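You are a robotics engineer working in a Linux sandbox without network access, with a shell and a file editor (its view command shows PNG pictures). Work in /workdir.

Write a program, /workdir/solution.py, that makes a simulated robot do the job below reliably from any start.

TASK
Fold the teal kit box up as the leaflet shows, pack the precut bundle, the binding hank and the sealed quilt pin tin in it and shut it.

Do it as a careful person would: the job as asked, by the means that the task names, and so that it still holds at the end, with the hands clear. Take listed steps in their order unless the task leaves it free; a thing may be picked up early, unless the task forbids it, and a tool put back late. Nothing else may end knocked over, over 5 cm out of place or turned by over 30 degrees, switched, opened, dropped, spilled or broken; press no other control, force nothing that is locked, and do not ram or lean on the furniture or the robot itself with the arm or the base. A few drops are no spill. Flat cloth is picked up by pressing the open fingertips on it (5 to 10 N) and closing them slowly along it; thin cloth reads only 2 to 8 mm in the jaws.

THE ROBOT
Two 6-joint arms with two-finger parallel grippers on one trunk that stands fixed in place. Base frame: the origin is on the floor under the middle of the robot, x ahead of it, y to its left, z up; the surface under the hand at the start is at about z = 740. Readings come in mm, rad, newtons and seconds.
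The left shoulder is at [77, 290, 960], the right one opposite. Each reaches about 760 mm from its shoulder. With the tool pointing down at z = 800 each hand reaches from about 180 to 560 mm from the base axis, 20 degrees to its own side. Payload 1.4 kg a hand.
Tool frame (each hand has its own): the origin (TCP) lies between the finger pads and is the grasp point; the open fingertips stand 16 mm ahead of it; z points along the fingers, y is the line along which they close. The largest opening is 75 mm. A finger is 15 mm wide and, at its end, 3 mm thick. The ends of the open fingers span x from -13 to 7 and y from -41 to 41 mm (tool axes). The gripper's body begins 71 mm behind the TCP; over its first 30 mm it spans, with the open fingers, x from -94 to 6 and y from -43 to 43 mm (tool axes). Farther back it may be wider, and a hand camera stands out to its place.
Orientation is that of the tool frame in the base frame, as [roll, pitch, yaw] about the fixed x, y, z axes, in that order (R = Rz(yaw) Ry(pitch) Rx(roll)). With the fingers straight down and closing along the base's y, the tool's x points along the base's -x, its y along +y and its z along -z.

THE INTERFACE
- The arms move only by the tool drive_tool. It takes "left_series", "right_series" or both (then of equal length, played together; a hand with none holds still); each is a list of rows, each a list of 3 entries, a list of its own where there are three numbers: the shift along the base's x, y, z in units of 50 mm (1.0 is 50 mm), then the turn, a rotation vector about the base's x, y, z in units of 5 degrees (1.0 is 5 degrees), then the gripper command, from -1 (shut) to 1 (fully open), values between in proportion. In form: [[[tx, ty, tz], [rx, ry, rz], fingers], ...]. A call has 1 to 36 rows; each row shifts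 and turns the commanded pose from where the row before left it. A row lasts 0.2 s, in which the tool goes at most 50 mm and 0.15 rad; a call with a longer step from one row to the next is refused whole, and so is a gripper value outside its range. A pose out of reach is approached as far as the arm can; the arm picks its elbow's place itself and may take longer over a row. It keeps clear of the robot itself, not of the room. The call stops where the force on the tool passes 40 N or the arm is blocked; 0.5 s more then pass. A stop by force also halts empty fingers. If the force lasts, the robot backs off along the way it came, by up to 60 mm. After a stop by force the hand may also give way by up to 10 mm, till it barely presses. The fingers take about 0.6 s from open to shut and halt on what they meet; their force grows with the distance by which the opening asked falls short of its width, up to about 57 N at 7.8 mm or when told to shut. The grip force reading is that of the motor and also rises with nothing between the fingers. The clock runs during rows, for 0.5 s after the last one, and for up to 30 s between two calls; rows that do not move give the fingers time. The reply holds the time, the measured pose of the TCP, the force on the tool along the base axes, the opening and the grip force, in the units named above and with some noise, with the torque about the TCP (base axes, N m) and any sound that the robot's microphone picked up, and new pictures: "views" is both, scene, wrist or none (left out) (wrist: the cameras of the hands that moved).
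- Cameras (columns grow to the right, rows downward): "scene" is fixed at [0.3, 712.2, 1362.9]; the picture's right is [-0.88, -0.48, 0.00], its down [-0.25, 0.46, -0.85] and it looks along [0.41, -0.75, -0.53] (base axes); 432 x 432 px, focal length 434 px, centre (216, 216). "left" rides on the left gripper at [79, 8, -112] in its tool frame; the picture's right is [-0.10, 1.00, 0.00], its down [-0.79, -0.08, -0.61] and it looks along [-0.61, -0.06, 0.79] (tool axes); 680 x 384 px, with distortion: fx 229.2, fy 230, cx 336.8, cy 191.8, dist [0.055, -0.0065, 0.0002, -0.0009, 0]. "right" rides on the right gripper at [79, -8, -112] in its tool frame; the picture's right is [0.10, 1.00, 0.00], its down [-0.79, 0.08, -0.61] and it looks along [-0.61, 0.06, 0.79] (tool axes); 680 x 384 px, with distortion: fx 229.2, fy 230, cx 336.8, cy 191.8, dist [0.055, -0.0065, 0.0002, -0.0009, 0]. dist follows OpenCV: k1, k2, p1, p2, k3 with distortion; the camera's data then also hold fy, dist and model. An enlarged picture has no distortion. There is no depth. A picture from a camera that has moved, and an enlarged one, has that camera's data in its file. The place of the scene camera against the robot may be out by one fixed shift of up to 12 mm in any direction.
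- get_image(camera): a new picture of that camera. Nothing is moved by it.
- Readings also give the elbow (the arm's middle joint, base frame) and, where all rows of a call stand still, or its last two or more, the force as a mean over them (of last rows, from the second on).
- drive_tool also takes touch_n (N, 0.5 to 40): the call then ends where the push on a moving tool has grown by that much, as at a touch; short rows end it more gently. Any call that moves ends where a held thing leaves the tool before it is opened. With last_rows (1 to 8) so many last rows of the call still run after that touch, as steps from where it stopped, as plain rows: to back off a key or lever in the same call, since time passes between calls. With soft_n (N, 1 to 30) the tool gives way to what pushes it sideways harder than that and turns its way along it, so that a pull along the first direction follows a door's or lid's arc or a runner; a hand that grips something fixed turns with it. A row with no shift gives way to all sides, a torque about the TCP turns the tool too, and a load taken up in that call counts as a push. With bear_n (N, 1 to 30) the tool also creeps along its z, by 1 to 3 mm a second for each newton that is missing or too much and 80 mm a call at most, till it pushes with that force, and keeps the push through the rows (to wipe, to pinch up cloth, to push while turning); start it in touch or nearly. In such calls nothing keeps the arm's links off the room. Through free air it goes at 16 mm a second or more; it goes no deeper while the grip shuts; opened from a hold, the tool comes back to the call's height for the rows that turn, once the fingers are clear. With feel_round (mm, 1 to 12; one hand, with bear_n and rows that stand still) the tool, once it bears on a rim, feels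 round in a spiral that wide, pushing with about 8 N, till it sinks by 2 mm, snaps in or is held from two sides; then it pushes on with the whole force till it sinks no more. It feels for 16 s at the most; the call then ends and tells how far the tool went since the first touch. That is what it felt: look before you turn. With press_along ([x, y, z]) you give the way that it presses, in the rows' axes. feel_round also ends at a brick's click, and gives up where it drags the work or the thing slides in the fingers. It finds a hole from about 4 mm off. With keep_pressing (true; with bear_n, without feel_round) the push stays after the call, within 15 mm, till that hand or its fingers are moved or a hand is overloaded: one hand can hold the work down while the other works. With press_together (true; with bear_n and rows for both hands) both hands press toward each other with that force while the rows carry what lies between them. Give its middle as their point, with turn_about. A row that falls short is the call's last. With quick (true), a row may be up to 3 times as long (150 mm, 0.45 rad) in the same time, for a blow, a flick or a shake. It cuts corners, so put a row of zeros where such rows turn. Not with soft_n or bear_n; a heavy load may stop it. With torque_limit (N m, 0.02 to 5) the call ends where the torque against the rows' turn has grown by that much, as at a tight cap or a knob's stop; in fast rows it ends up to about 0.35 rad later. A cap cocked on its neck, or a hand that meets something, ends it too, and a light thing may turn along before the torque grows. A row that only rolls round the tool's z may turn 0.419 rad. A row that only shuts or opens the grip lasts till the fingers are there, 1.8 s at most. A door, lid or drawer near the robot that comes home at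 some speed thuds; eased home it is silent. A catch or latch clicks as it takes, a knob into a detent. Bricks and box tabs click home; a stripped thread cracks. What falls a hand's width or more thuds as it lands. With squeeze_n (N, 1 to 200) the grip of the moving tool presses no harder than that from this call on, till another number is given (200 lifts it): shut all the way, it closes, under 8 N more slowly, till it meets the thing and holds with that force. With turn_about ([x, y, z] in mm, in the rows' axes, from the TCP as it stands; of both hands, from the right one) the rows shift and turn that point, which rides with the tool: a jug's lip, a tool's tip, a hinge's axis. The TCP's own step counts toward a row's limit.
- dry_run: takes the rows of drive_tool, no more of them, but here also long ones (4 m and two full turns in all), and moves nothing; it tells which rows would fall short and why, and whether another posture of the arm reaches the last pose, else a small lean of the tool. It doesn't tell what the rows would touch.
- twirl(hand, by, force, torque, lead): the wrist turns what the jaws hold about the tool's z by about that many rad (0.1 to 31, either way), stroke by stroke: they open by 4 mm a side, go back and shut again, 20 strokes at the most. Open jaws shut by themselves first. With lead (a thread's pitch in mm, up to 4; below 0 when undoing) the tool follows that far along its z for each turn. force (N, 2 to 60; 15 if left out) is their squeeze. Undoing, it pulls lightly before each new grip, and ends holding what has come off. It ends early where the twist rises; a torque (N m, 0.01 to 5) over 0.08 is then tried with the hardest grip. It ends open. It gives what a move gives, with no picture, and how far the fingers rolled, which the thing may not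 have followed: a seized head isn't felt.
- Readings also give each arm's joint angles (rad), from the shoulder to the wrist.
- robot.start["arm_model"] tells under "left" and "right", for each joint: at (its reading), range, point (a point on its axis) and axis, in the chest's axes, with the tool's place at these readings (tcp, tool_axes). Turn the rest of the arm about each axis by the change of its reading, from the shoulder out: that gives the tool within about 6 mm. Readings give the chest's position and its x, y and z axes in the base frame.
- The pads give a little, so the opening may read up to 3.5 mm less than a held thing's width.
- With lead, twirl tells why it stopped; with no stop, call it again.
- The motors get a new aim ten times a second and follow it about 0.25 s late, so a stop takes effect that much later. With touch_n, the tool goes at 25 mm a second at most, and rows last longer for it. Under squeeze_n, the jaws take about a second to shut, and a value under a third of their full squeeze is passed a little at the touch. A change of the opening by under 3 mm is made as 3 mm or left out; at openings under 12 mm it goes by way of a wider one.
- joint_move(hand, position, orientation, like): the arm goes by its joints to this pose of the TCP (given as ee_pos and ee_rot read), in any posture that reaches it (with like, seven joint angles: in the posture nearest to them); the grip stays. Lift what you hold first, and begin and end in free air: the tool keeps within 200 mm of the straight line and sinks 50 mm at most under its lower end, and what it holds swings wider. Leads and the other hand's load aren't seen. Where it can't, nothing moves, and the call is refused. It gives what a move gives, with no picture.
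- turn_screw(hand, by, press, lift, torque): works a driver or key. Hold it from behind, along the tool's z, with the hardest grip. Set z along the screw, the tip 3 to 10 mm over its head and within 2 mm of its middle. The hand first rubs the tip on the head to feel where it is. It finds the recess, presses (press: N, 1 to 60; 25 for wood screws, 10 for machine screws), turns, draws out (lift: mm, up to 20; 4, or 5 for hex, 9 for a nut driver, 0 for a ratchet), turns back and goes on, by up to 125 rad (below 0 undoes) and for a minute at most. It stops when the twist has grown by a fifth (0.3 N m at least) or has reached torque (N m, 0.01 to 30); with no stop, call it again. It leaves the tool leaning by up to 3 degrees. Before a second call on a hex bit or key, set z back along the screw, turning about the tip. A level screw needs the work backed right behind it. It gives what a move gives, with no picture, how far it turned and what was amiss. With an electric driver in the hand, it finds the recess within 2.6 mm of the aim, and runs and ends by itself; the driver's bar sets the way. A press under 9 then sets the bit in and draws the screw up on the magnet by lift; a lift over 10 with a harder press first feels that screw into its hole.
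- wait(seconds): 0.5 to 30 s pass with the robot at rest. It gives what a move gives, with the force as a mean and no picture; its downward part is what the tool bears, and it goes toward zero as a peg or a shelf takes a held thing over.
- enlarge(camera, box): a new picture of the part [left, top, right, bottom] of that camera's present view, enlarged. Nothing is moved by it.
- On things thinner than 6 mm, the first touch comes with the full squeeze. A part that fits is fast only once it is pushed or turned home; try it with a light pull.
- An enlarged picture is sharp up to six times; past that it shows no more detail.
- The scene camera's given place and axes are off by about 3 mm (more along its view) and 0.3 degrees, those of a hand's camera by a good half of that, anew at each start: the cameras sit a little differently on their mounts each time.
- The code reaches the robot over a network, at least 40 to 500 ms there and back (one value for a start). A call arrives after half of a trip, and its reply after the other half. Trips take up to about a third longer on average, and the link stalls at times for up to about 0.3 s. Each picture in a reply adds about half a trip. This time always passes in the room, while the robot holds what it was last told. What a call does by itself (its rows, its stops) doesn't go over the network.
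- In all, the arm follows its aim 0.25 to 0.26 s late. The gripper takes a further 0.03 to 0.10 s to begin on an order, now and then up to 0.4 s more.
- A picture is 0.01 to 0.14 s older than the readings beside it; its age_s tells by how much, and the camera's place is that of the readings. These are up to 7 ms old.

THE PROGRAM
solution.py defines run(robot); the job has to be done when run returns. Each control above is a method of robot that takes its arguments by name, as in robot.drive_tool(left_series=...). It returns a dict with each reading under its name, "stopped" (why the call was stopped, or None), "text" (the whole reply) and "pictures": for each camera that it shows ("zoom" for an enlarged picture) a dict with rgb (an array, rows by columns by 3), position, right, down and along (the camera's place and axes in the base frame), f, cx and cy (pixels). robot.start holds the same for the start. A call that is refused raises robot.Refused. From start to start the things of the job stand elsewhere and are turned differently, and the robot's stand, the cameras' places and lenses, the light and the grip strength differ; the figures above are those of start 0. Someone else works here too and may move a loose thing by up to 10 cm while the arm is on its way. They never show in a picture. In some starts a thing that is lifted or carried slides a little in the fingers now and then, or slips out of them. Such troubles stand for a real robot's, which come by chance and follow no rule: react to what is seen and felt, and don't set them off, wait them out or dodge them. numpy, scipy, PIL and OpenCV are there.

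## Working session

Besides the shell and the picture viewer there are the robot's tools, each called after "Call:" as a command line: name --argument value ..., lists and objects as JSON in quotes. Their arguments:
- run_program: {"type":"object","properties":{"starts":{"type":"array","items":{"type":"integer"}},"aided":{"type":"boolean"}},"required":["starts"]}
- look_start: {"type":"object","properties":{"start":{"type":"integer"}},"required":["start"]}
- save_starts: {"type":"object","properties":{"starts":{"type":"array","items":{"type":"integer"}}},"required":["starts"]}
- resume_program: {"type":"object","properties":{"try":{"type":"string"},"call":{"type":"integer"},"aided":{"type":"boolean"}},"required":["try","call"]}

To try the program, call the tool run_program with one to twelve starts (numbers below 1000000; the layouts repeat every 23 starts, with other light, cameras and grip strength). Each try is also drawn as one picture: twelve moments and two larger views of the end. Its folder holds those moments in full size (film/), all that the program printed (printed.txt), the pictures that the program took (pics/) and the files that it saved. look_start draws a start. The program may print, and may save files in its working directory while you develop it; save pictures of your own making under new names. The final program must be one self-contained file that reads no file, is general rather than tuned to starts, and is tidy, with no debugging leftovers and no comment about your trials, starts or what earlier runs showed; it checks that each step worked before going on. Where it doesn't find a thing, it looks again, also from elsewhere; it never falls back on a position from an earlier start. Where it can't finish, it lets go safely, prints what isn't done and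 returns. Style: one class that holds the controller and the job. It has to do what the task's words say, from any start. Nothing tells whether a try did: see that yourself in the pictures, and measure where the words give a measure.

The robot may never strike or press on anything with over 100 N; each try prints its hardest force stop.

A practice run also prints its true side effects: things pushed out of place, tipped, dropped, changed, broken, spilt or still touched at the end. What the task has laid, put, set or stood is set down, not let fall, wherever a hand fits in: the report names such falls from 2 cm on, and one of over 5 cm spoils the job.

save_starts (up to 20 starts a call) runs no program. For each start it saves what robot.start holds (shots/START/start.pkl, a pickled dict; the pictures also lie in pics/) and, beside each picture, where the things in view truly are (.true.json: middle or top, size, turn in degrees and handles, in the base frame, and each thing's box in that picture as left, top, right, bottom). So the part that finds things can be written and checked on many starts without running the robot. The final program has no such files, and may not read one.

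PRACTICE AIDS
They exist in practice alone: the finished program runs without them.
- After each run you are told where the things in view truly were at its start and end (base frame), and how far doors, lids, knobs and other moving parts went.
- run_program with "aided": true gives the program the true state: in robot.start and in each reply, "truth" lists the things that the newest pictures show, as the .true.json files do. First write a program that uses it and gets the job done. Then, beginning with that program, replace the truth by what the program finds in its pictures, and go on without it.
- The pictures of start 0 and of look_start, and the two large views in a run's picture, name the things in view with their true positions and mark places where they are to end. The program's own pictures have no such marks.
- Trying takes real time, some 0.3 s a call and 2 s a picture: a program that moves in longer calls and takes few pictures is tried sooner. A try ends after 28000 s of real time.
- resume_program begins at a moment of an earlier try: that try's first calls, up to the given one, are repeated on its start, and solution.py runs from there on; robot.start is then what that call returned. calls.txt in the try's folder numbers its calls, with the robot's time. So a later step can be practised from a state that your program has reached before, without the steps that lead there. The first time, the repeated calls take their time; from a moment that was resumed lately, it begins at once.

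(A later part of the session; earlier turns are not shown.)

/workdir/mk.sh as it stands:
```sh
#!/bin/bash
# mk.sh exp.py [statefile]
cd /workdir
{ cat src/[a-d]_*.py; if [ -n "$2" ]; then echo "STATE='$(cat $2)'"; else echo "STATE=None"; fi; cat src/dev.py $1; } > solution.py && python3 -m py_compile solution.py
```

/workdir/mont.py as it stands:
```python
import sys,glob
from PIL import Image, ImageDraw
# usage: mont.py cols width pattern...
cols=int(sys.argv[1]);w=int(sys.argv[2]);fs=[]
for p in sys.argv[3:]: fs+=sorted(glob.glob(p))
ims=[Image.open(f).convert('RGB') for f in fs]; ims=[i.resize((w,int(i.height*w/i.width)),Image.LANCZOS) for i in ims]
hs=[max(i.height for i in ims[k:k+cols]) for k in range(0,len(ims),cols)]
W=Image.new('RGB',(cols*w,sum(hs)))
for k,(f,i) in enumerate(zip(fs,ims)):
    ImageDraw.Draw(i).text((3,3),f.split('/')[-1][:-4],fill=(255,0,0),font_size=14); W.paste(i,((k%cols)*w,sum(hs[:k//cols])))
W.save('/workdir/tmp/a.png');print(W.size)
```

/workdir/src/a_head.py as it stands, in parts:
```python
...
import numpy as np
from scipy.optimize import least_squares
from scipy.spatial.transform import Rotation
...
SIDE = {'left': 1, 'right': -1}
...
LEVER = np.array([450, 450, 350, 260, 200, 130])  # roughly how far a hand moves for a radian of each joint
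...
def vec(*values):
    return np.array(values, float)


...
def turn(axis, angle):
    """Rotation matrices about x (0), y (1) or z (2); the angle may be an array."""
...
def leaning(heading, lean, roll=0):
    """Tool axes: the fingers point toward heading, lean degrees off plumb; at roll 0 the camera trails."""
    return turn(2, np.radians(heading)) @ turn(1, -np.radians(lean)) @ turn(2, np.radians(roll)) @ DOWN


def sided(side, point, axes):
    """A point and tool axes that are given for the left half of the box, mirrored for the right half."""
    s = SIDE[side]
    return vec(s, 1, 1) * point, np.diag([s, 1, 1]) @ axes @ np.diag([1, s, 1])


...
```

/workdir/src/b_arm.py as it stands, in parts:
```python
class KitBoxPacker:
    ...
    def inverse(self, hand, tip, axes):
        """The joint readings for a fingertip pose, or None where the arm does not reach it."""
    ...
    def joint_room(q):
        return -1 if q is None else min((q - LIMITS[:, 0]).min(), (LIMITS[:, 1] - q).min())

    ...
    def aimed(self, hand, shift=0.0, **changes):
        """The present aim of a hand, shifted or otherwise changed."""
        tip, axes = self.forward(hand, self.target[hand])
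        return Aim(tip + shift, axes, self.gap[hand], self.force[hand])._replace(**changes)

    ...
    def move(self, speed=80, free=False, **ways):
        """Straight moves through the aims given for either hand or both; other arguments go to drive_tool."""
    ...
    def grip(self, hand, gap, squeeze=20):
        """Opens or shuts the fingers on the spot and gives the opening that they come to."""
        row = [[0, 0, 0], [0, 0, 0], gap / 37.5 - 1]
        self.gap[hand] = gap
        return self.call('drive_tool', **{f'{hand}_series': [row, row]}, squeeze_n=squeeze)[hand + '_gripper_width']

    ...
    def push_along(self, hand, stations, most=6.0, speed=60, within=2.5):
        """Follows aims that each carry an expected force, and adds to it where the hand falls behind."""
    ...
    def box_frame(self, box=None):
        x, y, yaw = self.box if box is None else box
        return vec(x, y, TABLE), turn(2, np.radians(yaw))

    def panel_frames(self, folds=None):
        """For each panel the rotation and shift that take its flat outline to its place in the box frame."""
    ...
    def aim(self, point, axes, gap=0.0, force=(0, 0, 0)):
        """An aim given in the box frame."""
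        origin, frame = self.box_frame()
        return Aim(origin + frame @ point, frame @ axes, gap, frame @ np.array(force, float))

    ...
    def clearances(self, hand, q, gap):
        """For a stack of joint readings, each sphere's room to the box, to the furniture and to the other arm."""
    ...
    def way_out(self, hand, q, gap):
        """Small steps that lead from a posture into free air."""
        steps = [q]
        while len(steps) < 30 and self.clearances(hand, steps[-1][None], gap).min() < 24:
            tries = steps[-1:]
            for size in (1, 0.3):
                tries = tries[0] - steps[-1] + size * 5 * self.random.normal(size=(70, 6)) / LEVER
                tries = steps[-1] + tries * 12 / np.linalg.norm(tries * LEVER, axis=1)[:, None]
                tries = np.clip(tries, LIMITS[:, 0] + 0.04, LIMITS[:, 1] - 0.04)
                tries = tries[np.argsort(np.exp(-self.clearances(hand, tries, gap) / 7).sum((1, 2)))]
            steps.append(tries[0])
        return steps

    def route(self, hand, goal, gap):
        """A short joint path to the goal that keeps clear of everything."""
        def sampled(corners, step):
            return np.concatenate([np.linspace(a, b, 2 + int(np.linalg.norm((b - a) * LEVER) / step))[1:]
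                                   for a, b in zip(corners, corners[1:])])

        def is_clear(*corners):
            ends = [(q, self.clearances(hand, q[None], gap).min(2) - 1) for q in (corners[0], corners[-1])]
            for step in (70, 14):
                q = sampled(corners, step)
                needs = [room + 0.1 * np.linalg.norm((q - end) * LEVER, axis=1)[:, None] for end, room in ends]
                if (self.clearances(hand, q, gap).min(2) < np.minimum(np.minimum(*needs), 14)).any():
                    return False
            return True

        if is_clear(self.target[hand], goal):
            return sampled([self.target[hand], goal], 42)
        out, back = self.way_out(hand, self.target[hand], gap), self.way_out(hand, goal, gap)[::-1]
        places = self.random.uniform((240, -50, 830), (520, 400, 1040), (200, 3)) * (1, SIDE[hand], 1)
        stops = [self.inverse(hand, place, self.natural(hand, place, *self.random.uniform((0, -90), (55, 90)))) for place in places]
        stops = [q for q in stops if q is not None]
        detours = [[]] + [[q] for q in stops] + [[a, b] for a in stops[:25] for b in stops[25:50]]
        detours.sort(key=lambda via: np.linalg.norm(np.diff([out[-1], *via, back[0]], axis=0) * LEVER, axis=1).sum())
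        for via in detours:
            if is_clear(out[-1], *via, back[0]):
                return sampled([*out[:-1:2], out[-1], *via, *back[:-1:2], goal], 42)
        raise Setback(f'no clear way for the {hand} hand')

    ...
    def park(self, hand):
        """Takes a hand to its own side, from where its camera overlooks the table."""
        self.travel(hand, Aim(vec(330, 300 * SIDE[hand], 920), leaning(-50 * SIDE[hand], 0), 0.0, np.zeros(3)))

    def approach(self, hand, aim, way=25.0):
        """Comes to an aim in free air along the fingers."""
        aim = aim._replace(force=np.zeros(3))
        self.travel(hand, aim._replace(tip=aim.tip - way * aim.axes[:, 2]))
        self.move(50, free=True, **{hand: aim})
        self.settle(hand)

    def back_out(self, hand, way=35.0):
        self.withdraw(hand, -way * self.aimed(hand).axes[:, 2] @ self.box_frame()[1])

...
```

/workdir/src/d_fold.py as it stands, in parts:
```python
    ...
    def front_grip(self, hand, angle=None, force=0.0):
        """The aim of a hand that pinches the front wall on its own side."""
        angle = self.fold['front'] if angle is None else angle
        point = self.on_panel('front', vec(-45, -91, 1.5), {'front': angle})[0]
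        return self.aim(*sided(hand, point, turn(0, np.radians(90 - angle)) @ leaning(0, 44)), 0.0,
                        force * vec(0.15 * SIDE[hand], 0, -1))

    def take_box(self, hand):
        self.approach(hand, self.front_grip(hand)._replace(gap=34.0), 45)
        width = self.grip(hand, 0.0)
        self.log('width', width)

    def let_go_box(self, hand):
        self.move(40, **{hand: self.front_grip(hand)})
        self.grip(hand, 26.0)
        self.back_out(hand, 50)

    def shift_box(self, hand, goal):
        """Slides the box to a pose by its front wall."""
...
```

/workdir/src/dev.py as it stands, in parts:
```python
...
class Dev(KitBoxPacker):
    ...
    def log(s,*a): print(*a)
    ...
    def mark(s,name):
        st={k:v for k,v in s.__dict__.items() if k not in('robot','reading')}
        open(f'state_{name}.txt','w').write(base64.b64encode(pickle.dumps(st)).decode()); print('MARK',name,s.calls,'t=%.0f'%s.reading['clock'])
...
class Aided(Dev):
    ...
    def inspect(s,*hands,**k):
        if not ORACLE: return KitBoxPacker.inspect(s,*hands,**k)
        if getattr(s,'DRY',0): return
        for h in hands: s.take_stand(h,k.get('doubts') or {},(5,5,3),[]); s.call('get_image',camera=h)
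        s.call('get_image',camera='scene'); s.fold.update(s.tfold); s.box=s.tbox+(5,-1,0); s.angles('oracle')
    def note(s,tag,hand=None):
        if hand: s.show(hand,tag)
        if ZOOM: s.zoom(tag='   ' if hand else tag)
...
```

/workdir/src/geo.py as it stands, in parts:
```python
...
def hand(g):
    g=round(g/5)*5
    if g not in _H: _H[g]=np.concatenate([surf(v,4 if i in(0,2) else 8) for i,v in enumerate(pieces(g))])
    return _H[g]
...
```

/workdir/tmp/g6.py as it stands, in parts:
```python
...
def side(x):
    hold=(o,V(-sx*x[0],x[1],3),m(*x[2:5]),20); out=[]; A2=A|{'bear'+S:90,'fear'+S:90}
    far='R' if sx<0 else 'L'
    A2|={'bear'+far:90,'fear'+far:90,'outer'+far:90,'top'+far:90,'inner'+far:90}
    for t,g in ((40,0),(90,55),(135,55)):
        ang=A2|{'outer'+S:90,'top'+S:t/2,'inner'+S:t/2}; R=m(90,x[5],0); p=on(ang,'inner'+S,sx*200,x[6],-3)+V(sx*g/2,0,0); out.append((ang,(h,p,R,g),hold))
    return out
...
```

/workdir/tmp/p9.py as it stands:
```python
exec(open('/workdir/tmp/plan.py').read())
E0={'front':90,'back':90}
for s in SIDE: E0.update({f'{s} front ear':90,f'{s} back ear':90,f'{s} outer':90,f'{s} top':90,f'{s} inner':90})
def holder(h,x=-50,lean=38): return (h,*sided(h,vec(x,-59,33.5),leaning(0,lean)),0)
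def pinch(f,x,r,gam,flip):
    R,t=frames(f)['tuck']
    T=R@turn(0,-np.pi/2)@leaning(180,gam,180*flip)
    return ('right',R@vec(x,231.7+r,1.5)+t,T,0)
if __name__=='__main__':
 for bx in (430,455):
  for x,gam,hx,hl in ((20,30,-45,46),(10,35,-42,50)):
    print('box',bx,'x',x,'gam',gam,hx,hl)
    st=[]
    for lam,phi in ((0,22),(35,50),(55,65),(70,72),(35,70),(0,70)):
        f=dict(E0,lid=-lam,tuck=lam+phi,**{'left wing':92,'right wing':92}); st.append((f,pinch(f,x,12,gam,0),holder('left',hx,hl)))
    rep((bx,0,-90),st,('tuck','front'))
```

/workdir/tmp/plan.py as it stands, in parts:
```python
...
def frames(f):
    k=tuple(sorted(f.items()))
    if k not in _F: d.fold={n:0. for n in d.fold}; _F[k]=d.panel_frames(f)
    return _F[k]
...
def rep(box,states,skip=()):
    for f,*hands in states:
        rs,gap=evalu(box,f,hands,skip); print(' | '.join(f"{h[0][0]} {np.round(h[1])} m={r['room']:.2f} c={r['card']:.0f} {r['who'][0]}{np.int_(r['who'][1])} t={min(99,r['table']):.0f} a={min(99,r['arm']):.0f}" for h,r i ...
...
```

View /workdir/tmp/a.png

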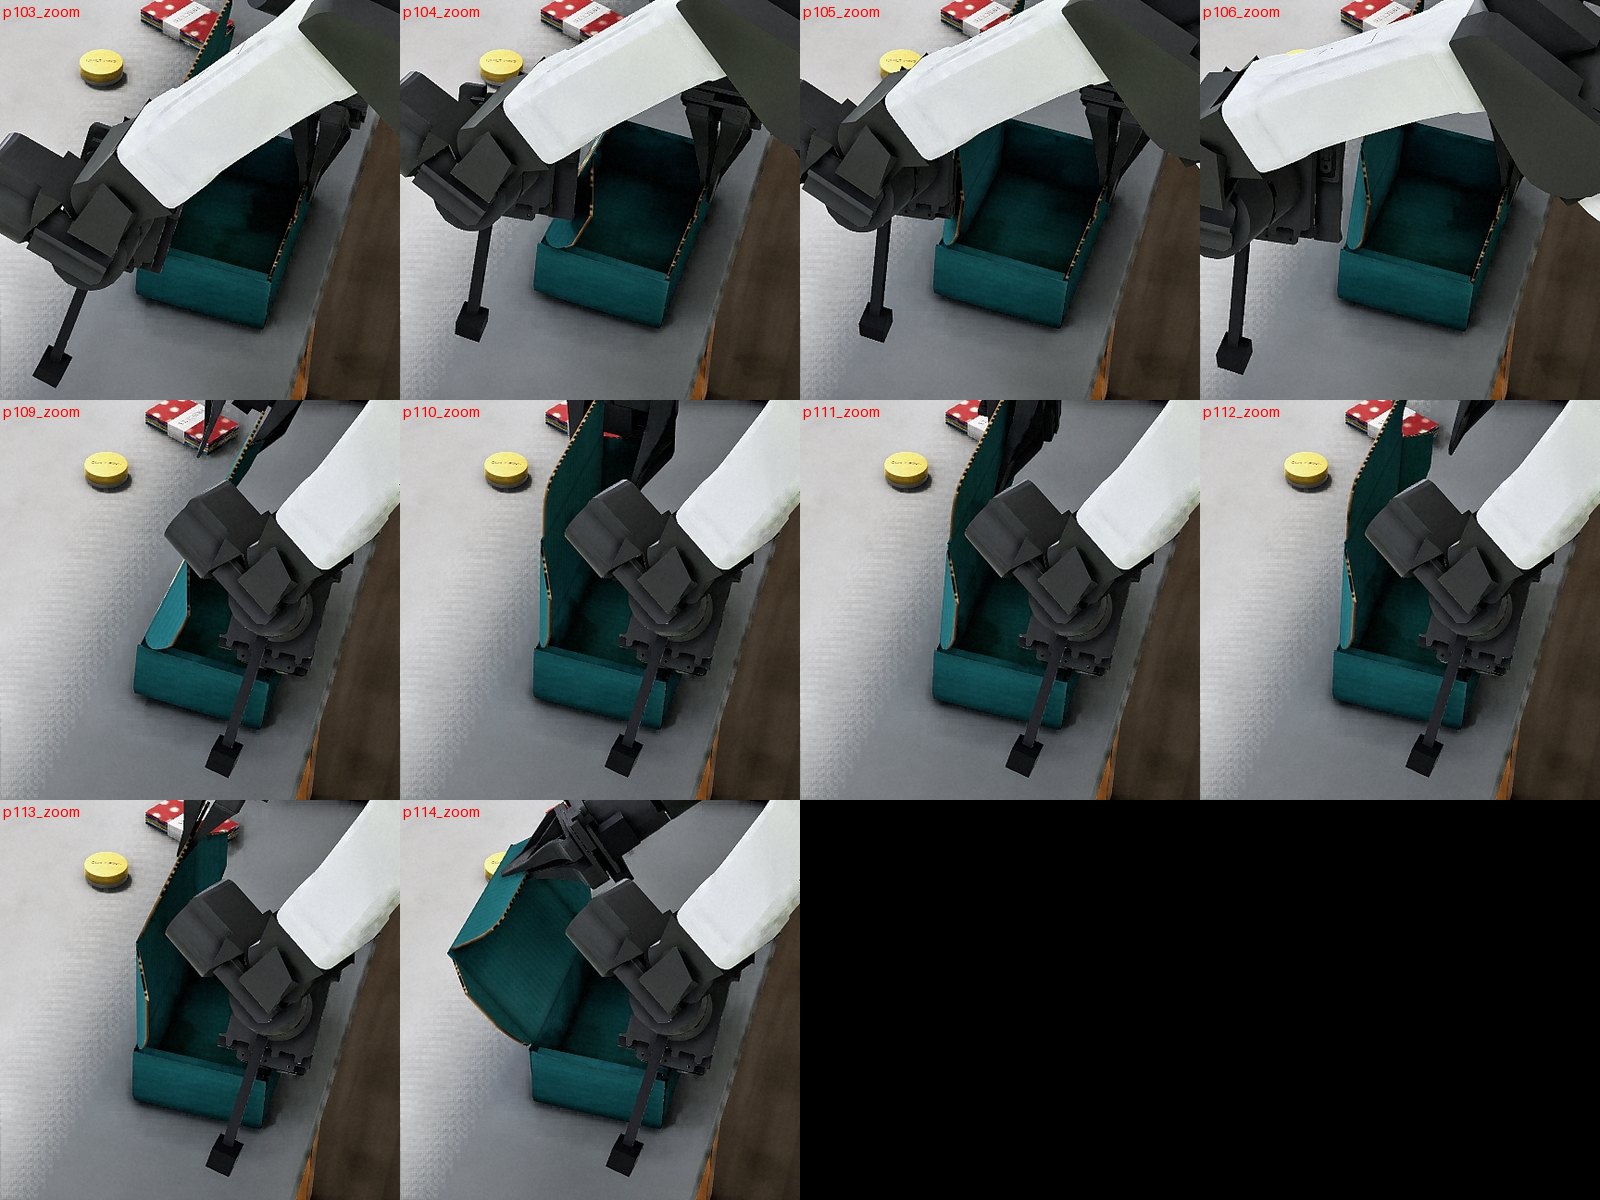

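```bash
cd /workdir
cat > tmp/p10.py <<'E'
__name__='x'
exec(open('/workdir/tmp/p9.py').read())
def wing(f,h,r,up,lean,g=0):
    R,t=frames(f)[h+' wing']; p,T=sided(h,vec(-87-r,117.2+up,1.5),leaning(0,lean))
    return (h,R@p+t,R@turn(0,-np.pi/2)@T,g)
for bx in (428,):
  for r,up,lean in ((24,66,50),(24,62,60),(24,62,68)):
    print('box',bx,r,up,lean)
    st=[]
    for psi in (20,60,90,115,130,142):
        f=dict(E0,lid=0,**{'left wing':psi}); st.append((f,wing(f,'left',r,up,lean),holder('right',-45,44)))
    rep((bx,0,-90),st,('left wing','front'))
E
python3 tmp/p10.py | sed 's/|.*gap/ gap/'
```

```text
box 428 24 66 50
l [-110.   51.  126.] m=0.84 c=27 tuck[-80   0 -60] t=99 a=63  gap=153
l [-99.  38. 126.] m=0.84 c=24 tuck[-75  -9 -58] t=99 a=63  gap=112
l [-87.  35. 126.] m=0.96 c=20 tuck[-75  -9 -58] t=99 a=63  gap=72
l [-77.  37. 126.] m=0.76 c=11 tuck[-79 -43 -74] t=99 a=63  gap=20
l [-72.  41. 126.] m=0.65 c=-0 tuck[-69 -43 -74] t=99 a=41  gap=-20
l [-68.  44. 126.] m=0.24 c=-2 tuck[-59 -34 -74] t=99 a=15  gap=-31
box 428 24 62 60
l [-110.   51.  122.] m=0.68 c=40 lid[-69   0 -56] t=96 a=63  gap=155
l [-99.  38. 122.] m=0.65 c=39 tuck[-80   0 -60] t=96 a=63  gap=112
l [-87.  35. 122.] m=0.78 c=34 tuck[-97 -10 -64] t=96 a=63  gap=63
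l [-77.  37. 122.] m=0.59 c=22 tuck[-90 -43 -74] t=96 a=63  gap=28
l [-72.  41. 122.] m=0.49 c=8 tuck[-79 -43 -74] t=96 a=41  gap=-19
l [-68.  44. 122.] m=0.14 c=-2 tuck[-69 -43 -74] t=96 a=14  gap=-50
box 428 24 62 68
l [-110.   51.  122.] m=0.57 c=49 lid[-80   0 -60] t=76 a=63  gap=156
l [-99.  38. 122.] m=0.54 c=52 tuck[-80   0 -60] t=76 a=63  gap=113
l [-87.  35. 122.] m=0.67 c=39 left outer[  79   10 -113] t=76 a=63  gap=59
l [-77.  37. 122.] m=0.45 c=35 tuck[-90 -43 -74] t=76 a=63  gap=28
l [-72.  41. 122.] m=0.35 c=18 tuck[-90 -43 -74] t=76 a=50  gap=-34
l [-68.  44. 122.] m=-1.00 c=3 tuck[-79 -43 -74] t=76 a=99 | r [ 45. -59.  34.] m=0.87 c=9 right top[  6   1 -53] t=48 a=29 
```

```bash
cd /workdir && cat > src/d_shut.py <<'E'

    # ---------------------------------------------------------------- shutting the box

    def straddle(self, side, name, folds, x, y, lean, gap=0.0, ahead=None):
        """An aim with a panel between the fingers, which come from one side and lean so far off the panel's y.

        The place is one on the flat blank, as for the left side; ahead sets the finger on the inner face off the panel.
        """
        axes, shift = self.panel_frames(folds)[name]
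        point, tool = sided(side, vec(x, y, 1.5 if ahead is None else 1.5 + ahead - gap / 2), leaning(0, lean))
        return self.aim(axes @ point + shift, axes @ turn(0, -np.pi / 2) @ tool, gap)

    def along_lid(self, side, force, folds=None):
        """A force given in the axes of the lid, as for the left side."""
        return self.box_frame()[1] @ self.panel_frames(folds)['lid'][0] @ (vec(SIDE[side], 1, 1) * force)

    def bend_wing(self, side):
        """Pinches a wing and turns it forward with the wrist."""
        name = f'{side} wing'

        def at(angle, gap=0.0):
            return self.straddle(side, name, {name: angle}, -111, 179, 60, gap)

        self.approach(side, at(self.fold[name] + 8, 44), 45)
        self.log('width', self.grip(side, 0.0, 55))
        self.move(50, **{side: [at(angle) for angle in np.linspace(self.fold[name] + 8, 114, 7)]})
        self.note('over', side)
        self.move(50, **{side: [at(90), at(66)]})
        self.grip(side, 30.0)
        self.back_out(side, 45)
        self.fold[name] = 60
        self.note('free')

    def crimp(self, side, rows, lean):
        """Sweeps a bent flap over with the front finger and then pinches it flat against the lid."""
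        way = [self.straddle(side, 'lid', None, x, y, lean, gap, ahead)._replace(force=self.along_lid(side, force))
               for x, y, ahead, gap, *force in rows]
        self.approach(side, way[0], 30)
        self.push_along(side, way[1:3], most=3, within=4)
        self.note('part', side)
        self.push_along(side, way[3:-2], most=3, within=4)
        self.note('swept', side)
        self.move(30, squeeze_n=25, **{side: way[-2]})
        self.log('width', self.grip(side, 0.0, 25))
        self.note('flat', side)
        self.move(40, **{side: way[-1]})
        self.back_out(side, 60)

    def fold_wing(self, side):
        self.bend_wing(side)
        self.crimp(side, ((-124, 172, 28, 52, 0, 0, 0), (-100, 172, 28, 50, 0.8, 0, 0.2), (-87, 172, 30, 48, 2, 0, 0),
                          (-74, 172, 30, 40, 3, 0, -0.5), (-62, 172, 27, 32, 3, 0, 0),
                          (-62, 172, 1.5, 0, 1.2, 0, 0), (-72, 172, 32, 48, 0, 0, 0)), 68)
        self.fold[f'{side} wing'] = 92
        self.note('free')

    def bend_tuck(self):
        """Pinches the tuck and bends it with the wrist while the lid is laid back under the hand."""
        def at(back, ahead, force=0.0, pull=0.0, gap=0.0):
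            folds = {'lid': 90 - self.fold['back'] - back, 'tuck': back + ahead}
            return self.straddle('right', 'tuck', folds, -20, 254, 30, gap)._replace(force=self.along_lid('right', (0, pull, -force), folds))

        back = 97 - self.fold['back'] - self.fold['lid']
        self.approach('right', at(back, 22, gap=50), 40)
        self.move(30, squeeze_n=55, right=at(back, 22, 0.7))
        self.log('width', self.grip('right', 0.0, 55))
        self.move(left=self.aimed('left', force=self.force['left'] - 2.5 * self.box_frame()[1][:, 1]))
        with suppress(Setback):
            self.move(50, right=[at(*row) for row in ((25, 32, 2.5), (37, 42, 3.3), (48, 54, 4, 0.5), (58, 66, 4.6, 1.7), (66, 74, 5, 3))])
        self.note('over', 'right')
        self.move(60, right=[at(*row) for row in ((55, 50, 2), (40, 42, 0), (18, 52, -1), (-2, 60, -2))], left=[self.front_grip('left', 88, 15)] * 4)
        self.note('back', 'right')
        self.move(right=at(8, 62, gap=44))
        self.back_out('right', 50)
        self.fold.update(lid=-20, tuck=75)
        self.note('free')

    def fold_tuck(self):
        self.crimp('right', ((0, 262, 34, 54, 0, 0, 0), (0, 240, 34, 52, 0, -1, 0.2), (0, 229, 34, 50, 0, -2.5, 0),
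                             (0, 216, 34, 43, 0, -4, -0.5), (0, 205, 30, 35, 0, -4.5, 0),
                             (0, 205, 1.5, 0, 0, -1.5, 0), (0, 222, 34, 48, 0, 0, 0)), 55)
        self.fold['tuck'] = 95
        self.note('free')
E
cat > src/e1.py <<'E'
def run(robot):
    global TRACE; TRACE=False
    d=Aided(robot); d.fold.update(d.tfold); d.inspect('left',doubts={'lid':5})
    d.take_box('right'); d.shift_box('right',vec(428,0,-90)); d.move(40,right=d.front_grip('right',88,15)); d.mark('w0')
    d.fold_wing('left'); d.mark('w1')
    d.let_go_box('right'); d.park('right'); d.inspect('right',doubts={'lid':5})
    d.take_box('left'); d.move(40,left=d.front_grip('left',88,15))
    d.fold_wing('right'); d.fold.update(d.tfold); d.mark('w2')
    d.bend_tuck(); d.mark('t1')
    if not getattr(d,'DRY',0): d.fold.update(d.tfold)
    d.fold_tuck(); d.mark('t2')
E
./mk.sh src/e1.py runs/057_start19/state_g.txt && python3 dry.py
```

```text
width 74.9
mark w0
width 74.9
    bend_wing 1076 left 19 [-77.  44. 123.] room 0.66 [-9. 55. -3.]
width 74.9
mark w1
width 74.9
width 74.9
    bend_wing 1076 right 25 [ 77.  44. 123.] room 0.52 [-9. 55. -3.]
width 74.9
mark w2
width 74.9
mark t1Traceback (most recent call last):
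  File "/workdir/dry.py", line 14, in <module>
    G['run'](R()); print('dry ok')
    ~~~~~~~~^^^^^
  File "solution.py", line 1210, in run
    d.fold_tuck(); d.mark('t2')
    ~~~~~~~~~~~^^
  File "solution.py", line 1129, in fold_tuck
    self.crimp('right', ((0, 262, 34, 54, 0, 0, 0), (0, 240, 34, 52, 0, -1, 0.2), (0, 229, 34, 50, 0, -2.5, 0),
    ~~~~~~~~~~^^^^^^^^^^^^^^^^^^^^^^^^^^^^^^^^^^^^^^^^^^^^^^^^^^^^^^^^^^^^^^^^^^^^^^^^^^^^^^^^^^^^^^^^^^^^^^^^^
                         (0, 216, 34, 43, 0, -4, -0.5), (0, 205, 30, 35, 0, -4.5, 0),
                         ^^^^^^^^^^^^^^^^^^^^^^^^^^^^^^^^^^^^^^^^^^^^^^^^^^^^^^^^^^^^
                         (0, 205, 1.5, 0, 0, -1.5, 0), (0, 222, 34, 48, 0, 0, 0)), 55)
                         ^^^^^^^^^^^^^^^^^^^^^^^^^^^^^^^^^^^^^^^^^^^^^^^^^^^^^^^^^^^^^
  File "solution.py", line 1088, in crimp
    self.approach(side, way[0], 30)
    ~~~~~~~~~~~~~^^^^^^^^^^^^^^^^^^
  File "solution.py", line 483, in approach
    self.travel(hand, aim._replace(tip=aim.tip - way * aim.axes[:, 2]))
    ~~~~~~~~~~~^^^^^^^^^^^^^^^^^^^^^^^^^^^^^^^^^^^^^^^^^^^^^^^^^^^^^^^^
  File "solution.py", line 460, in travel
    path = self.route(hand, self.reach(hand, aim), max(aim.gap, self.gap[hand]))
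                            ~~~~~~~~~~^^^^^^^^^^^
  File "solution.py", line 209, in reach
    raise Setback(f'the {hand} hand does not reach {aim.tip.round()}')
x.Setback: the right hand does not reach [539. -25. 954.]
```

```bash
cd /workdir && cat > tmp/p11.py <<'E'
__name__='x'
exec(open('/workdir/tmp/p9.py').read())
for bx in (415,432):
  for lam in (0,10,20):
    d.box=vec(bx,0,-90); d.fold.update(E0); d.fold['lid']=-lam
    out=[]
    for x,lean in ((0,55),(-25,55),(-25,65),(-40,70)):
        r=[]
        for y,ah,g in ((275,34,54),(262,34,54),(205,1.5,0)):
            a=d.straddle('right','lid',None,x,y,lean,g,ah); r.append(d.joint_room(d.inverse('right',a.tip,a.axes)))
        out.append('%s %s'%((x,lean),' '.join('%.2f'%v for v in r)))
    print(bx,lam,' | '.join(out))
E
python3 tmp/p11.py
```

```text
415 0 (0, 55) 0.68 0.68 0.68 | (-25, 55) 0.66 0.66 0.66 | (-25, 65) 0.49 0.49 0.49 | (-40, 70) 0.39 0.39 0.39
415 10 (0, 55) 0.21 0.30 0.53 | (-25, 55) 0.25 0.33 0.56 | (-25, 65) 0.43 0.43 0.44 | (-40, 70) 0.34 0.34 0.34
415 20 (0, 55) -1.00 -1.00 -1.00 | (-25, 55) -1.00 -1.00 0.05 | (-25, 65) -1.00 0.03 0.39 | (-40, 70) 0.14 0.25 0.30
432 0 (0, 55) 0.60 0.65 0.68 | (-25, 55) 0.63 0.65 0.65 | (-25, 65) 0.49 0.49 0.48 | (-40, 70) 0.39 0.39 0.38
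432 10 (0, 55) -1.00 0.09 0.38 | (-25, 55) -1.00 0.14 0.41 | (-25, 65) 0.38 0.43 0.43 | (-40, 70) 0.34 0.34 0.34
432 20 (0, 55) -1.00 -1.00 -1.00 | (-25, 55) -1.00 -1.00 -1.00 | (-25, 65) -1.00 -1.00 0.21 | (-40, 70) -1.00 -1.00 0.30
```

```bash
cd /workdir && python3 - <<'E'
p='/workdir/src/d_shut.py'; s=open(p).read()
s=s.replace("+ 8, 114, 7)","+ 8, 111, 7)").replace("lid=-20, tuck=75","lid=-8, tuck=75")
a=s.index("        self.crimp('right', ((0, 262"); b=s.index("        self.fold['tuck'] = 95")
s=s[:a]+"""        self.crimp('right', ((-15, 262, 34, 54, 0, 0, 0), (-15, 240, 34, 52, 0, -1, 0.2), (-15, 229, 34, 50, 0, -2.5, 0),
                             (-15, 216, 34, 43, 0, -4, -0.5), (-15, 205, 30, 35, 0, -4.5, 0),
                             (-15, 205, 1.5, 0, 0, -1.5, 0), (-15, 222, 34, 48, 0, 0, 0)), 62)
"""+s[b:]
open(p,'w').write(s)
E
./mk.sh src/e1.py runs/057_start19/state_g.txt && python3 dry.py | grep -v width
```

```text
mark w0
mark w1
mark w2
mark t1
mark t2
dry ok
```

Call:
resume_program --try "057_start19" --call 454 --aided true

```text
start 19: the program crashed; ended at 883 s after 94 calls; force stops 0; side effects: kit box front is still touched; kit box left side is still touched; kit box left roll is still touched; picture: runs/060_start19/film.png
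truly, at the start (base frame, mm): teal kit box middle [463.0, -45.0, 741.0], turned -81.0 degrees; precut bundle middle [567.0, -341.0, 749.0], turned 65.0 degrees; teal kit box inside top [466.0, -44.0, 743.0], turned -81.0 degrees; binding hank middle [555.0, 411.0, 748.0], turned -178.0 degrees; sealed quilt pin tin middle [630.0, -224.0, 748.0], turned -167.0 degrees; teal kit box left front ear middle [357.0, 61.0, 741.0], turned to -0.0 degrees (shut 90.0, open 0.0); teal kit box left wall top middle [437.0, 113.0, 741.0], turned to 0.0 degrees (shut 90.0, open 0.0); teal kit box left inner wall middle [432.0, 144.0, 741.0], turned to 0.0 degrees (shut 90.0, open 0.0); teal kit box left outer wall middle [442.0, 81.0, 741.0], turned to -0.0 degrees (shut 90.0, open 0.0); teal kit box right front ear middle [396.0, -178.0, 741.0], turned to -0.0 degrees (shut 90.0, open 0.0); teal kit box front wall middle [376.0, -59.0, 741.0], turned to 0.0 degrees (shut 90.0, open 0.0); teal kit box left back ear middle [529.0, 88.0, 741.0], turned to 0.0 degrees (shut 90.0, open 0.0); teal kit box right outer wall middle [483.0, -171.0, 741.0], turned to -0.0 degrees (shut 90.0, open 0.0); teal kit box right wall top middle [488.0, -203.0, 741.0], turned to 0.0 degrees (shut 90.0, open 0.0); teal kit box right inner wall middle [493.0, -234.0, 741.0], turned to 0.0 degrees (shut 90.0, open 0.0); teal kit box back wall middle [550.0, -31.0, 741.0], turned to -0.0 degrees (shut 90.0, open 0.0)
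truly, at the end (base frame, mm): teal kit box middle [450.0, -54.0, 741.0], turned -87.0 degrees; precut bundle middle [567.0, -341.0, 749.0], turned 65.0 degrees; teal kit box inside top [454.0, -54.0, 743.0], turned -87.0 degrees; binding hank middle [555.0, 411.0, 748.0], turned -178.0 degrees; teal kit box left front ear middle [411.0, 39.0, 769.0], turned to 90.5 degrees (shut 90.0, open 0.0); teal kit box left wall top middle [445.0, 40.0, 800.0], turned to 81.6 degrees (shut 90.0, open 0.0); teal kit box left outer wall middle [444.0, 44.0, 771.0], turned to 90.4 degrees (shut 90.0, open 0.0); teal kit box left inner wall middle [445.0, 37.0, 772.0], turned to 97.6 degrees (shut 90.0, open 0.0); teal kit box left back ear middle [478.0, 43.0, 770.0], turned to 90.0 degrees (shut 90.0, open 0.0); teal kit box front wall middle [391.0, -57.0, 770.0], turned to 89.5 degrees (shut 90.0, open 0.0); teal kit box left lid wing middle [514.0, 36.0, 861.0], turned to 92.6 degrees (shut 90.0, open 0.0); teal kit box tuck flap middle [577.0, -46.0, 923.0], turned to 0.3 degrees (shut 90.0, open 0.0); teal kit box lid middle [537.0, -49.0, 850.0], turned to -27.5 degrees (shut 90.0, open 0.0); teal kit box back wall middle [510.0, -50.0, 771.0], turned to 89.1 degrees (shut 90.0, open 0.0); teal kit box right lid wing middle [545.0, -157.0, 851.0], turned to -1.4 degrees (shut 90.0, open 0.0); teal kit box right wall top middle [456.0, -149.0, 800.0], turned to 88.1 degrees (shut 90.0, open 0.0)
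truly, parts that move: teal kit box left front ear turns from 90 (shut) to 0 (open) degrees: -0 at the start, -0 to 90.5 on the way, 90.5 at the end; teal kit box left wall top turns from 90 (shut) to 0 (open) degrees: 0 at the start, 0 to 81.6 on the way, 81.6 at the end; teal kit box left inner wall turns from 90 (shut) to 0 (open) degrees: 0 at the start, 0 to 99.2 on the way, 97.6 at the end; teal kit box left outer wall turns from 90 (shut) to 0 (open) degrees: -0 at the start, -0 to 90.5 on the way, 90.4 at the end; teal kit box right front ear turns from 90 (shut) to 0 (open) degrees: -0 at the start, -0 to 89.5 on the way, 89.5 at the end; teal kit box front wall turns from 90 (shut) to 0 (open) degrees: 0 at the start, 0 to 90.6 on the way, 89.5 at the end; teal kit box left back ear turns from 90 (shut) to 0 (open) degrees: 0 at the start, 0 to 90.9 on the way, 90 at the end; teal kit box right outer wall turns from 90 (shut) to 0 (open) degrees: -0 at the start, -0 to 89.5 on the way, 89.5 at the end
ront=89
width 31.5
width 0.0
over r p=[ 73.4  43.8 124.4] err=[-5.   0.5  0.8] F=[0. 0. 0.] w=0.0
    [448. -52. -87.]  lo=90 lt=81 li=98 rw=-1
free [448. -52. -87.]  
part r p=[ 83.5  55.3 117.2] err=[-3.3 -6.7  2.4] F=[-0.2  0.   0. ] w=48.6
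    [450. -53. -87.]  back=89 lid=-12 lbe=90 rw=-3
swept r p=[ 58.4  56.  119.3] err=[-3.9  2.2  6. ] F=[-0.3  0.   0. ] w=31.5
    [450. -53. -87.]  lid=-8 rw=-2
width 0.0
flat r p=[ 55.8  56.  113.8] err=[-6.2 -7.3 -0.5] F=[-1.2  0.   0. ] w=0.0
    [450. -53. -87.]  lid=-10
free [450. -53. -87.]  lid=-7
MARK w2 534 t=859
width 0.0
over r p=[ 26.2 148.8 107.1] err=[ 6.2  5.5 -5.3] F=[-0.   4.8 -3.3] w=0.0
    [450. -54. -87.]  back=87 lid=-56
back r p=[ 14.4  29.5 182.9] err=[-5.5 -7.4 -2.4] F=[ 0.  -2.  -0.1] w=0.0
    [450. -54. -87.]  back=89 lid=-28 lt=82 li=98
free [450. -54. -87.]  
MARK t1 548 t=882
Traceback (most recent call last):
  File "solution.py", line 1210, in run
    d.fold_tuck(); d.mark('t2')
    ~~~~~~~~~~~^^
  File "solution.py", line 1129, in fold_tuck
    self.crimp('right', ((-15, 262, 34, 54, 0, 0, 0), (-15, 240, 34, 52, 0, -1, 0.2), (-15, 229, 34, 50, 0, -2.5, 0),
    ~~~~~~~~~~^^^^^^^^^^^^^^^^^^^^^^^^^^^^^^^^^^^^^^^^^^^^^^^^^^^^^^^^^^^^^^^^^^^^^^^^^^^^^^^^^^^^^^^^^^^^^^^^^^^^^^^
  File "solution.py", line 1088, in crimp
    self.approach(side, way[0], 30)
    ~~~~~~~~~~~~~^^^^^^^^^^^^^^^^^^
  File "solution.py", line 483, in approach
    self.travel(hand, aim._replace(tip=aim.tip - way * aim.axes[:, 2]))
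    ~~~~~~~~~~~^^^^^^^^^^^^^^^^^^^^^^^^^^^^^^^^^^^^^^^^^^^^^^^^^^^^^^^^
  File "solution.py", line 460, in travel
    path = self.route(hand, self.reach(hand, aim), max(aim.gap, self.gap[hand]))
                            ~~~~~~~~~~^^^^^^^^^^^
  File "solution.py", line 209, in reach
    raise Setback(f'the {hand} hand does not reach {aim.tip.round()}')
<run_path>.Setback: the right hand does not reach [564. -43. 943.]
```

```bash
cd /workdir && head -24 runs/060_start19/printed.txt; python3 mont.py 4 330 runs/060_start19/p10[3-8]_zoom.png runs/060_start19/p11[12]_zoom.png
```

```text
oracle [457.  -6. -91.]  front=91 back=89? lid=-5 lfe=90? lbe=90? lw=13 lo=90? lt=80 li=99? rfe=90 rbe=90 ro=90 rt=88 ri=91
width 2.8
MARK w0 464 t=746
width 2.1
over l p=[-78.9  47.5 124.3] err=[-0.5  3.5  0.8] F=[0. 0. 0.] w=2.1
    [425.   2. -91.] 1 front=89 lid=-6 lw=111
free [424.   4. -91.] 1 back=90 lw=56
part l p=[-85.5  56.8 115.7] err=[ 1.7 -1.7  1.6] F=[ 1.8 -0.   0. ] w=49.0
    [424.   4. -91.] 1 lid=-5 lw=102
swept l p=[-60.8  54.8 119.1] err=[ 1.5 -1.5  4.5] F=[1.7 0.  0. ] w=31.5
    [424.   4. -91.]  lid=-7 lw=138
width 6.3
flat l p=[-59.7  63.  116.2] err=[ 2.3 -1.1  1.9] F=[1.2 0.  0. ] w=6.3
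    [424.   4. -91.]  front=88 lid=-5 lw=172
free [424.   4. -91.] 1 lid=-6? lw=93
MARK w1 491 t=787
oracle [430.   2. -91.]  front=89
width 31.5
width 0.0
over r p=[ 73.4  43.8 124.4] err=[-5.   0.5  0.8] F=[0. 0. 0.] w=0.0
    [448. -52. -87.]  lo=90 lt=81 li=98 rw=-1
free [448. -52. -87.]  
part r p=[ 83.5  55.3 117.2] err=[-3.3 -6.7  2.4] F=[-0.2  0.   0. ] w=48.6
    [450. -53. -87.]  back=89 lid=-12 lbe=90 rw=-3
(1320, 660)
```

View /workdir/tmp/a.png

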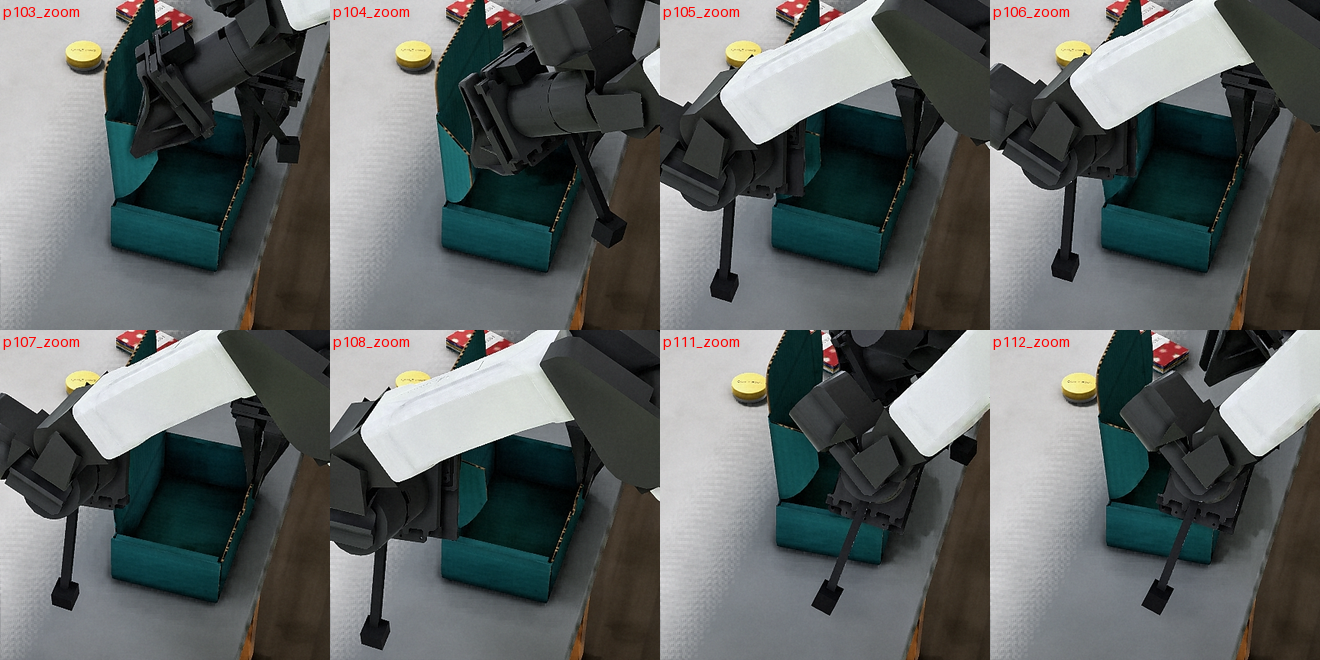

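```bash
cd /workdir && python3 - <<'E'
p='/workdir/src/b_arm.py'; s=open(p).read()
s=s.replace("""                needs = [room + 0.1 * np.linalg.norm((q - end) * LEVER, axis=1)[:, None] for end, room in ends]
                if (self.clearances(hand, q, gap).min(2) < np.minimum(np.minimum(*needs), 14)).any():
                    return False
            return True

        if is_clear(self.target[hand], goal):
            return sampled([self.target[hand], goal], 42)
""","""                needs = [room + 0.15 * np.linalg.norm((q - end) * LEVER, axis=1)[:, None] for end, room in ends]
                if (self.clearances(hand, q, gap).min(2) < np.minimum(np.minimum(*needs), (24, 14, 14))).any():
                    return False
            return True

        def paced(*corners):
            q = sampled(corners, 6)
            room = minimum_filter1d(self.clearances(hand, q, gap)[:, 0].min(1), 15)
            rows = np.cumsum(np.linalg.norm(np.diff(q, axis=0, prepend=[corners[0]]) * LEVER, axis=1) / np.clip(0.6 * room, 11, 42))
            return q[np.searchsorted(rows, np.linspace(0, rows[-1], 2 + int(rows[-1]))[1:])]

        if is_clear(self.target[hand], goal):
            return paced(self.target[hand], goal)
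""").replace("return sampled([*out[:-1:2], out[-1], *via, *back[:-1:2], goal], 42)","return paced(*out, *via, *back)")
s=s.replace("""while len(steps) < 30 and self.clearances(hand, steps[-1][None], gap).min() < 24:""","""while len(steps) < 30 and (self.clearances(hand, steps[-1][None], gap).min(2) < (34, 24, 24)).any():""")
open(p,'w').write(s)
p='/workdir/src/a_head.py'; s=open(p).read()
s=s.replace("from scipy.optimize","from scipy.ndimage import minimum_filter1d\nfrom scipy.optimize")
open(p,'w').write(s)
p='/workdir/src/d_fold.py'; s=open(p).read()
s=s.replace("._replace(gap=34.0), 45)","._replace(gap=34.0), 70)")
open(p,'w').write(s)
E
cat > src/e1.py <<'E'
def run(robot):
    global TRACE; TRACE=False
    d=Aided(robot); d.fold.update(d.tfold)
    d.let_go_box('right'); d.park('right'); d.inspect('right',doubts={'lid':5})
    d.take_box('left'); d.move(40,left=d.front_grip('left',88,15))
    d.fold_wing('right'); d.fold.update(d.tfold); d.mark('w2')
    d.bend_tuck(); d.mark('t1')
    if not getattr(d,'DRY',0): d.fold.update(d.tfold)
    d.fold_tuck(); d.mark('t2')
E
./mk.sh src/e1.py runs/060_start19/state_w1.txt && time python3 dry.py | grep -v width
```

```text
mark w2
mark t1
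mark t2
dry ok
real	0m1.434s
user	0m1.312s
sys	0m0.173s
```

Call:
resume_program --try "060_start19" --call 491 --aided true

```text
start 19: the program crashed; ended at 888 s after 54 calls; force stops 0; side effects: kit box front is still touched; picture: runs/061_start19/film.png
truly, at the start (base frame, mm): teal kit box middle [463.0, -45.0, 741.0], turned -81.0 degrees; precut bundle middle [567.0, -341.0, 749.0], turned 65.0 degrees; teal kit box inside top [466.0, -44.0, 743.0], turned -81.0 degrees; binding hank middle [555.0, 411.0, 748.0], turned -178.0 degrees; sealed quilt pin tin middle [630.0, -224.0, 748.0], turned -167.0 degrees; teal kit box left front ear middle [357.0, 61.0, 741.0], turned to -0.0 degrees (shut 90.0, open 0.0); teal kit box left wall top middle [437.0, 113.0, 741.0], turned to 0.0 degrees (shut 90.0, open 0.0); teal kit box left inner wall middle [432.0, 144.0, 741.0], turned to 0.0 degrees (shut 90.0, open 0.0); teal kit box left outer wall middle [442.0, 81.0, 741.0], turned to -0.0 degrees (shut 90.0, open 0.0); teal kit box right front ear middle [396.0, -178.0, 741.0], turned to -0.0 degrees (shut 90.0, open 0.0); teal kit box front wall middle [376.0, -59.0, 741.0], turned to 0.0 degrees (shut 90.0, open 0.0); teal kit box left back ear middle [529.0, 88.0, 741.0], turned to 0.0 degrees (shut 90.0, open 0.0); teal kit box right outer wall middle [483.0, -171.0, 741.0], turned to -0.0 degrees (shut 90.0, open 0.0); teal kit box right wall top middle [488.0, -203.0, 741.0], turned to 0.0 degrees (shut 90.0, open 0.0); teal kit box right inner wall middle [493.0, -234.0, 741.0], turned to 0.0 degrees (shut 90.0, open 0.0); teal kit box back wall middle [550.0, -31.0, 741.0], turned to -0.0 degrees (shut 90.0, open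 0.0)
truly, at the end (base frame, mm): teal kit box middle [421.0, -2.0, 742.0], turned -91.0 degrees; precut bundle middle [567.0, -341.0, 749.0], turned 65.0 degrees; teal kit box inside top [425.0, -2.0, 744.0], turned -91.0 degrees; binding hank middle [555.0, 411.0, 748.0], turned -178.0 degrees; sealed quilt pin tin middle [630.0, -224.0, 748.0], turned -167.0 degrees; teal kit box front wall middle [361.0, -1.0, 770.0], turned to 89.0 degrees (shut 90.0, open 0.0); teal kit box left inner wall middle [422.0, 90.0, 773.0], turned to 99.2 degrees (shut 90.0, open 0.0); teal kit box left wall top middle [422.0, 93.0, 801.0], turned to 80.0 degrees (shut 90.0, open 0.0); teal kit box left outer wall middle [422.0, 97.0, 771.0], turned to 89.6 degrees (shut 90.0, open 0.0); teal kit box tuck flap middle [482.0, -3.0, 925.0], turned to 73.1 degrees (shut 90.0, open 0.0); teal kit box left back ear middle [454.0, 93.0, 770.0], turned to 89.5 degrees (shut 90.0, open 0.0); teal kit box right lid wing middle [469.0, -88.0, 863.0], turned to 93.7 degrees (shut 90.0, open 0.0); teal kit box lid middle [491.0, -3.0, 857.0], turned to -14.9 degrees (shut 90.0, open 0.0); teal kit box back wall middle [479.0, -3.0, 772.0], turned to 91.0 degrees (shut 90.0, open 0.0); teal kit box left lid wing middle [472.0, 83.0, 863.0], turned to 92.8 degrees (shut 90.0, open 0.0); teal kit box right wall top middle [418.0, -97.0, 800.0], turned to 88.1 degrees (shut 90.0, open 0.0)
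truly, parts that move: teal kit box left front ear turns from 90 (shut) to 0 (open) degrees: -0 at the start, -0 to -0 on the way, -0 at the end; teal kit box left wall top turns from 90 (shut) to 0 (open) degrees: 0 at the start, 0 to 80 on the way, 80 at the end; teal kit box left inner wall turns from 90 (shut) to 0 (open) degrees: 0 at the start, 0 to 99.2 on the way, 99.2 at the end; teal kit box left outer wall turns from 90 (shut) to 0 (open) degrees: -0 at the start, -0 to 89.6 on the way, 89.6 at the end; teal kit box right front ear turns from 90 (shut) to 0 (open) degrees: -0 at the start, -0 to 89.5 on the way, 89.5 at the end; teal kit box front wall turns from 90 (shut) to 0 (open) degrees: 0 at the start, 0 to 90.6 on the way, 89 at the end; teal kit box left back ear turns from 90 (shut) to 0 (open) degrees: 0 at the start, 0 to 89.5 on the way, 89.5 at the end; teal kit box right outer wall turns from 90 (shut) to 0 (open) degrees: -0 at the start, -0 to 89.5 on the way, 89.5 at the end
1
over r p=[ 75.7  45.2 122.7] err=[-2.7  1.9 -0.9] F=[0. 0. 0.] w=2.1
    [423.   2. -89.] 1 rw=112
free [422.   0. -90.]  rw=57
part r p=[ 84.3  56.9 117.4] err=[-2.8 -1.5  3.7] F=[-1.7 -0.   0. ] w=49.0
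    [422.  -1. -90.]  lid=-5 rw=104
swept r p=[ 60.5  52.9 118.4] err=[-1.8 -3.   3.9] F=[-1.5  0.   0. ] w=31.8
    [422.  -1. -90.]  lid=-7 rw=136
width 6.3
flat r p=[ 59.7  62.7 117.5] err=[-2.3 -0.6  3.1] F=[-1.2  0.   0. ] w=6.3
    [421.  -1. -90.]  lid=-6 rw=172
free [422.  -1. -90.]  lid=-7? rw=94
MARK w2 531 t=861
width 2.1
over r p=[ 19.9 148.5 113.4] err=[-0.1  6.1  1. ] F=[-0.   4.8 -3.3] w=2.1
    [422.  -1. -90.]  back=86 lid=-62 tuck=140
back r p=[ 21.1  34.1 188.2] err=[ 1.1 -1.8  2.9] F=[-0.  -2.  -0.1] w=2.1
    [421.  -2. -91.] 2 front=90 back=91 lid=-2 tuck=58
free [421.  -2. -91.] 1 front=89 lid=-15 tuck=73
MARK t1 545 t=888
Traceback (most recent call last):
  File "solution.py", line 1215, in run
    d.fold_tuck(); d.mark('t2')
    ~~~~~~~~~~~^^
  File "solution.py", line 1136, in fold_tuck
    self.crimp('right', ((-15, 262, 34, 54, 0, 0, 0), (-15, 240, 34, 52, 0, -1, 0.2), (-15, 229, 34, 50, 0, -2.5, 0),
    ~~~~~~~~~~^^^^^^^^^^^^^^^^^^^^^^^^^^^^^^^^^^^^^^^^^^^^^^^^^^^^^^^^^^^^^^^^^^^^^^^^^^^^^^^^^^^^^^^^^^^^^^^^^^^^^^^
  File "solution.py", line 1095, in crimp
    self.approach(side, way[0], 30)
    ~~~~~~~~~~~~~^^^^^^^^^^^^^^^^^^
  File "solution.py", line 490, in approach
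    self.travel(hand, aim._replace(tip=aim.tip - way * aim.axes[:, 2]))
    ~~~~~~~~~~~^^^^^^^^^^^^^^^^^^^^^^^^^^^^^^^^^^^^^^^^^^^^^^^^^^^^^^^^
  File "solution.py", line 467, in travel
    path = self.route(hand, self.reach(hand, aim), max(aim.gap, self.gap[hand]))
                            ~~~~~~~~~~^^^^^^^^^^^
  File "solution.py", line 210, in reach
    raise Setback(f'the {hand} hand does not reach {aim.tip.round()}')
<run_path>.Setback: the right hand does not reach [518. -43. 956.]
```

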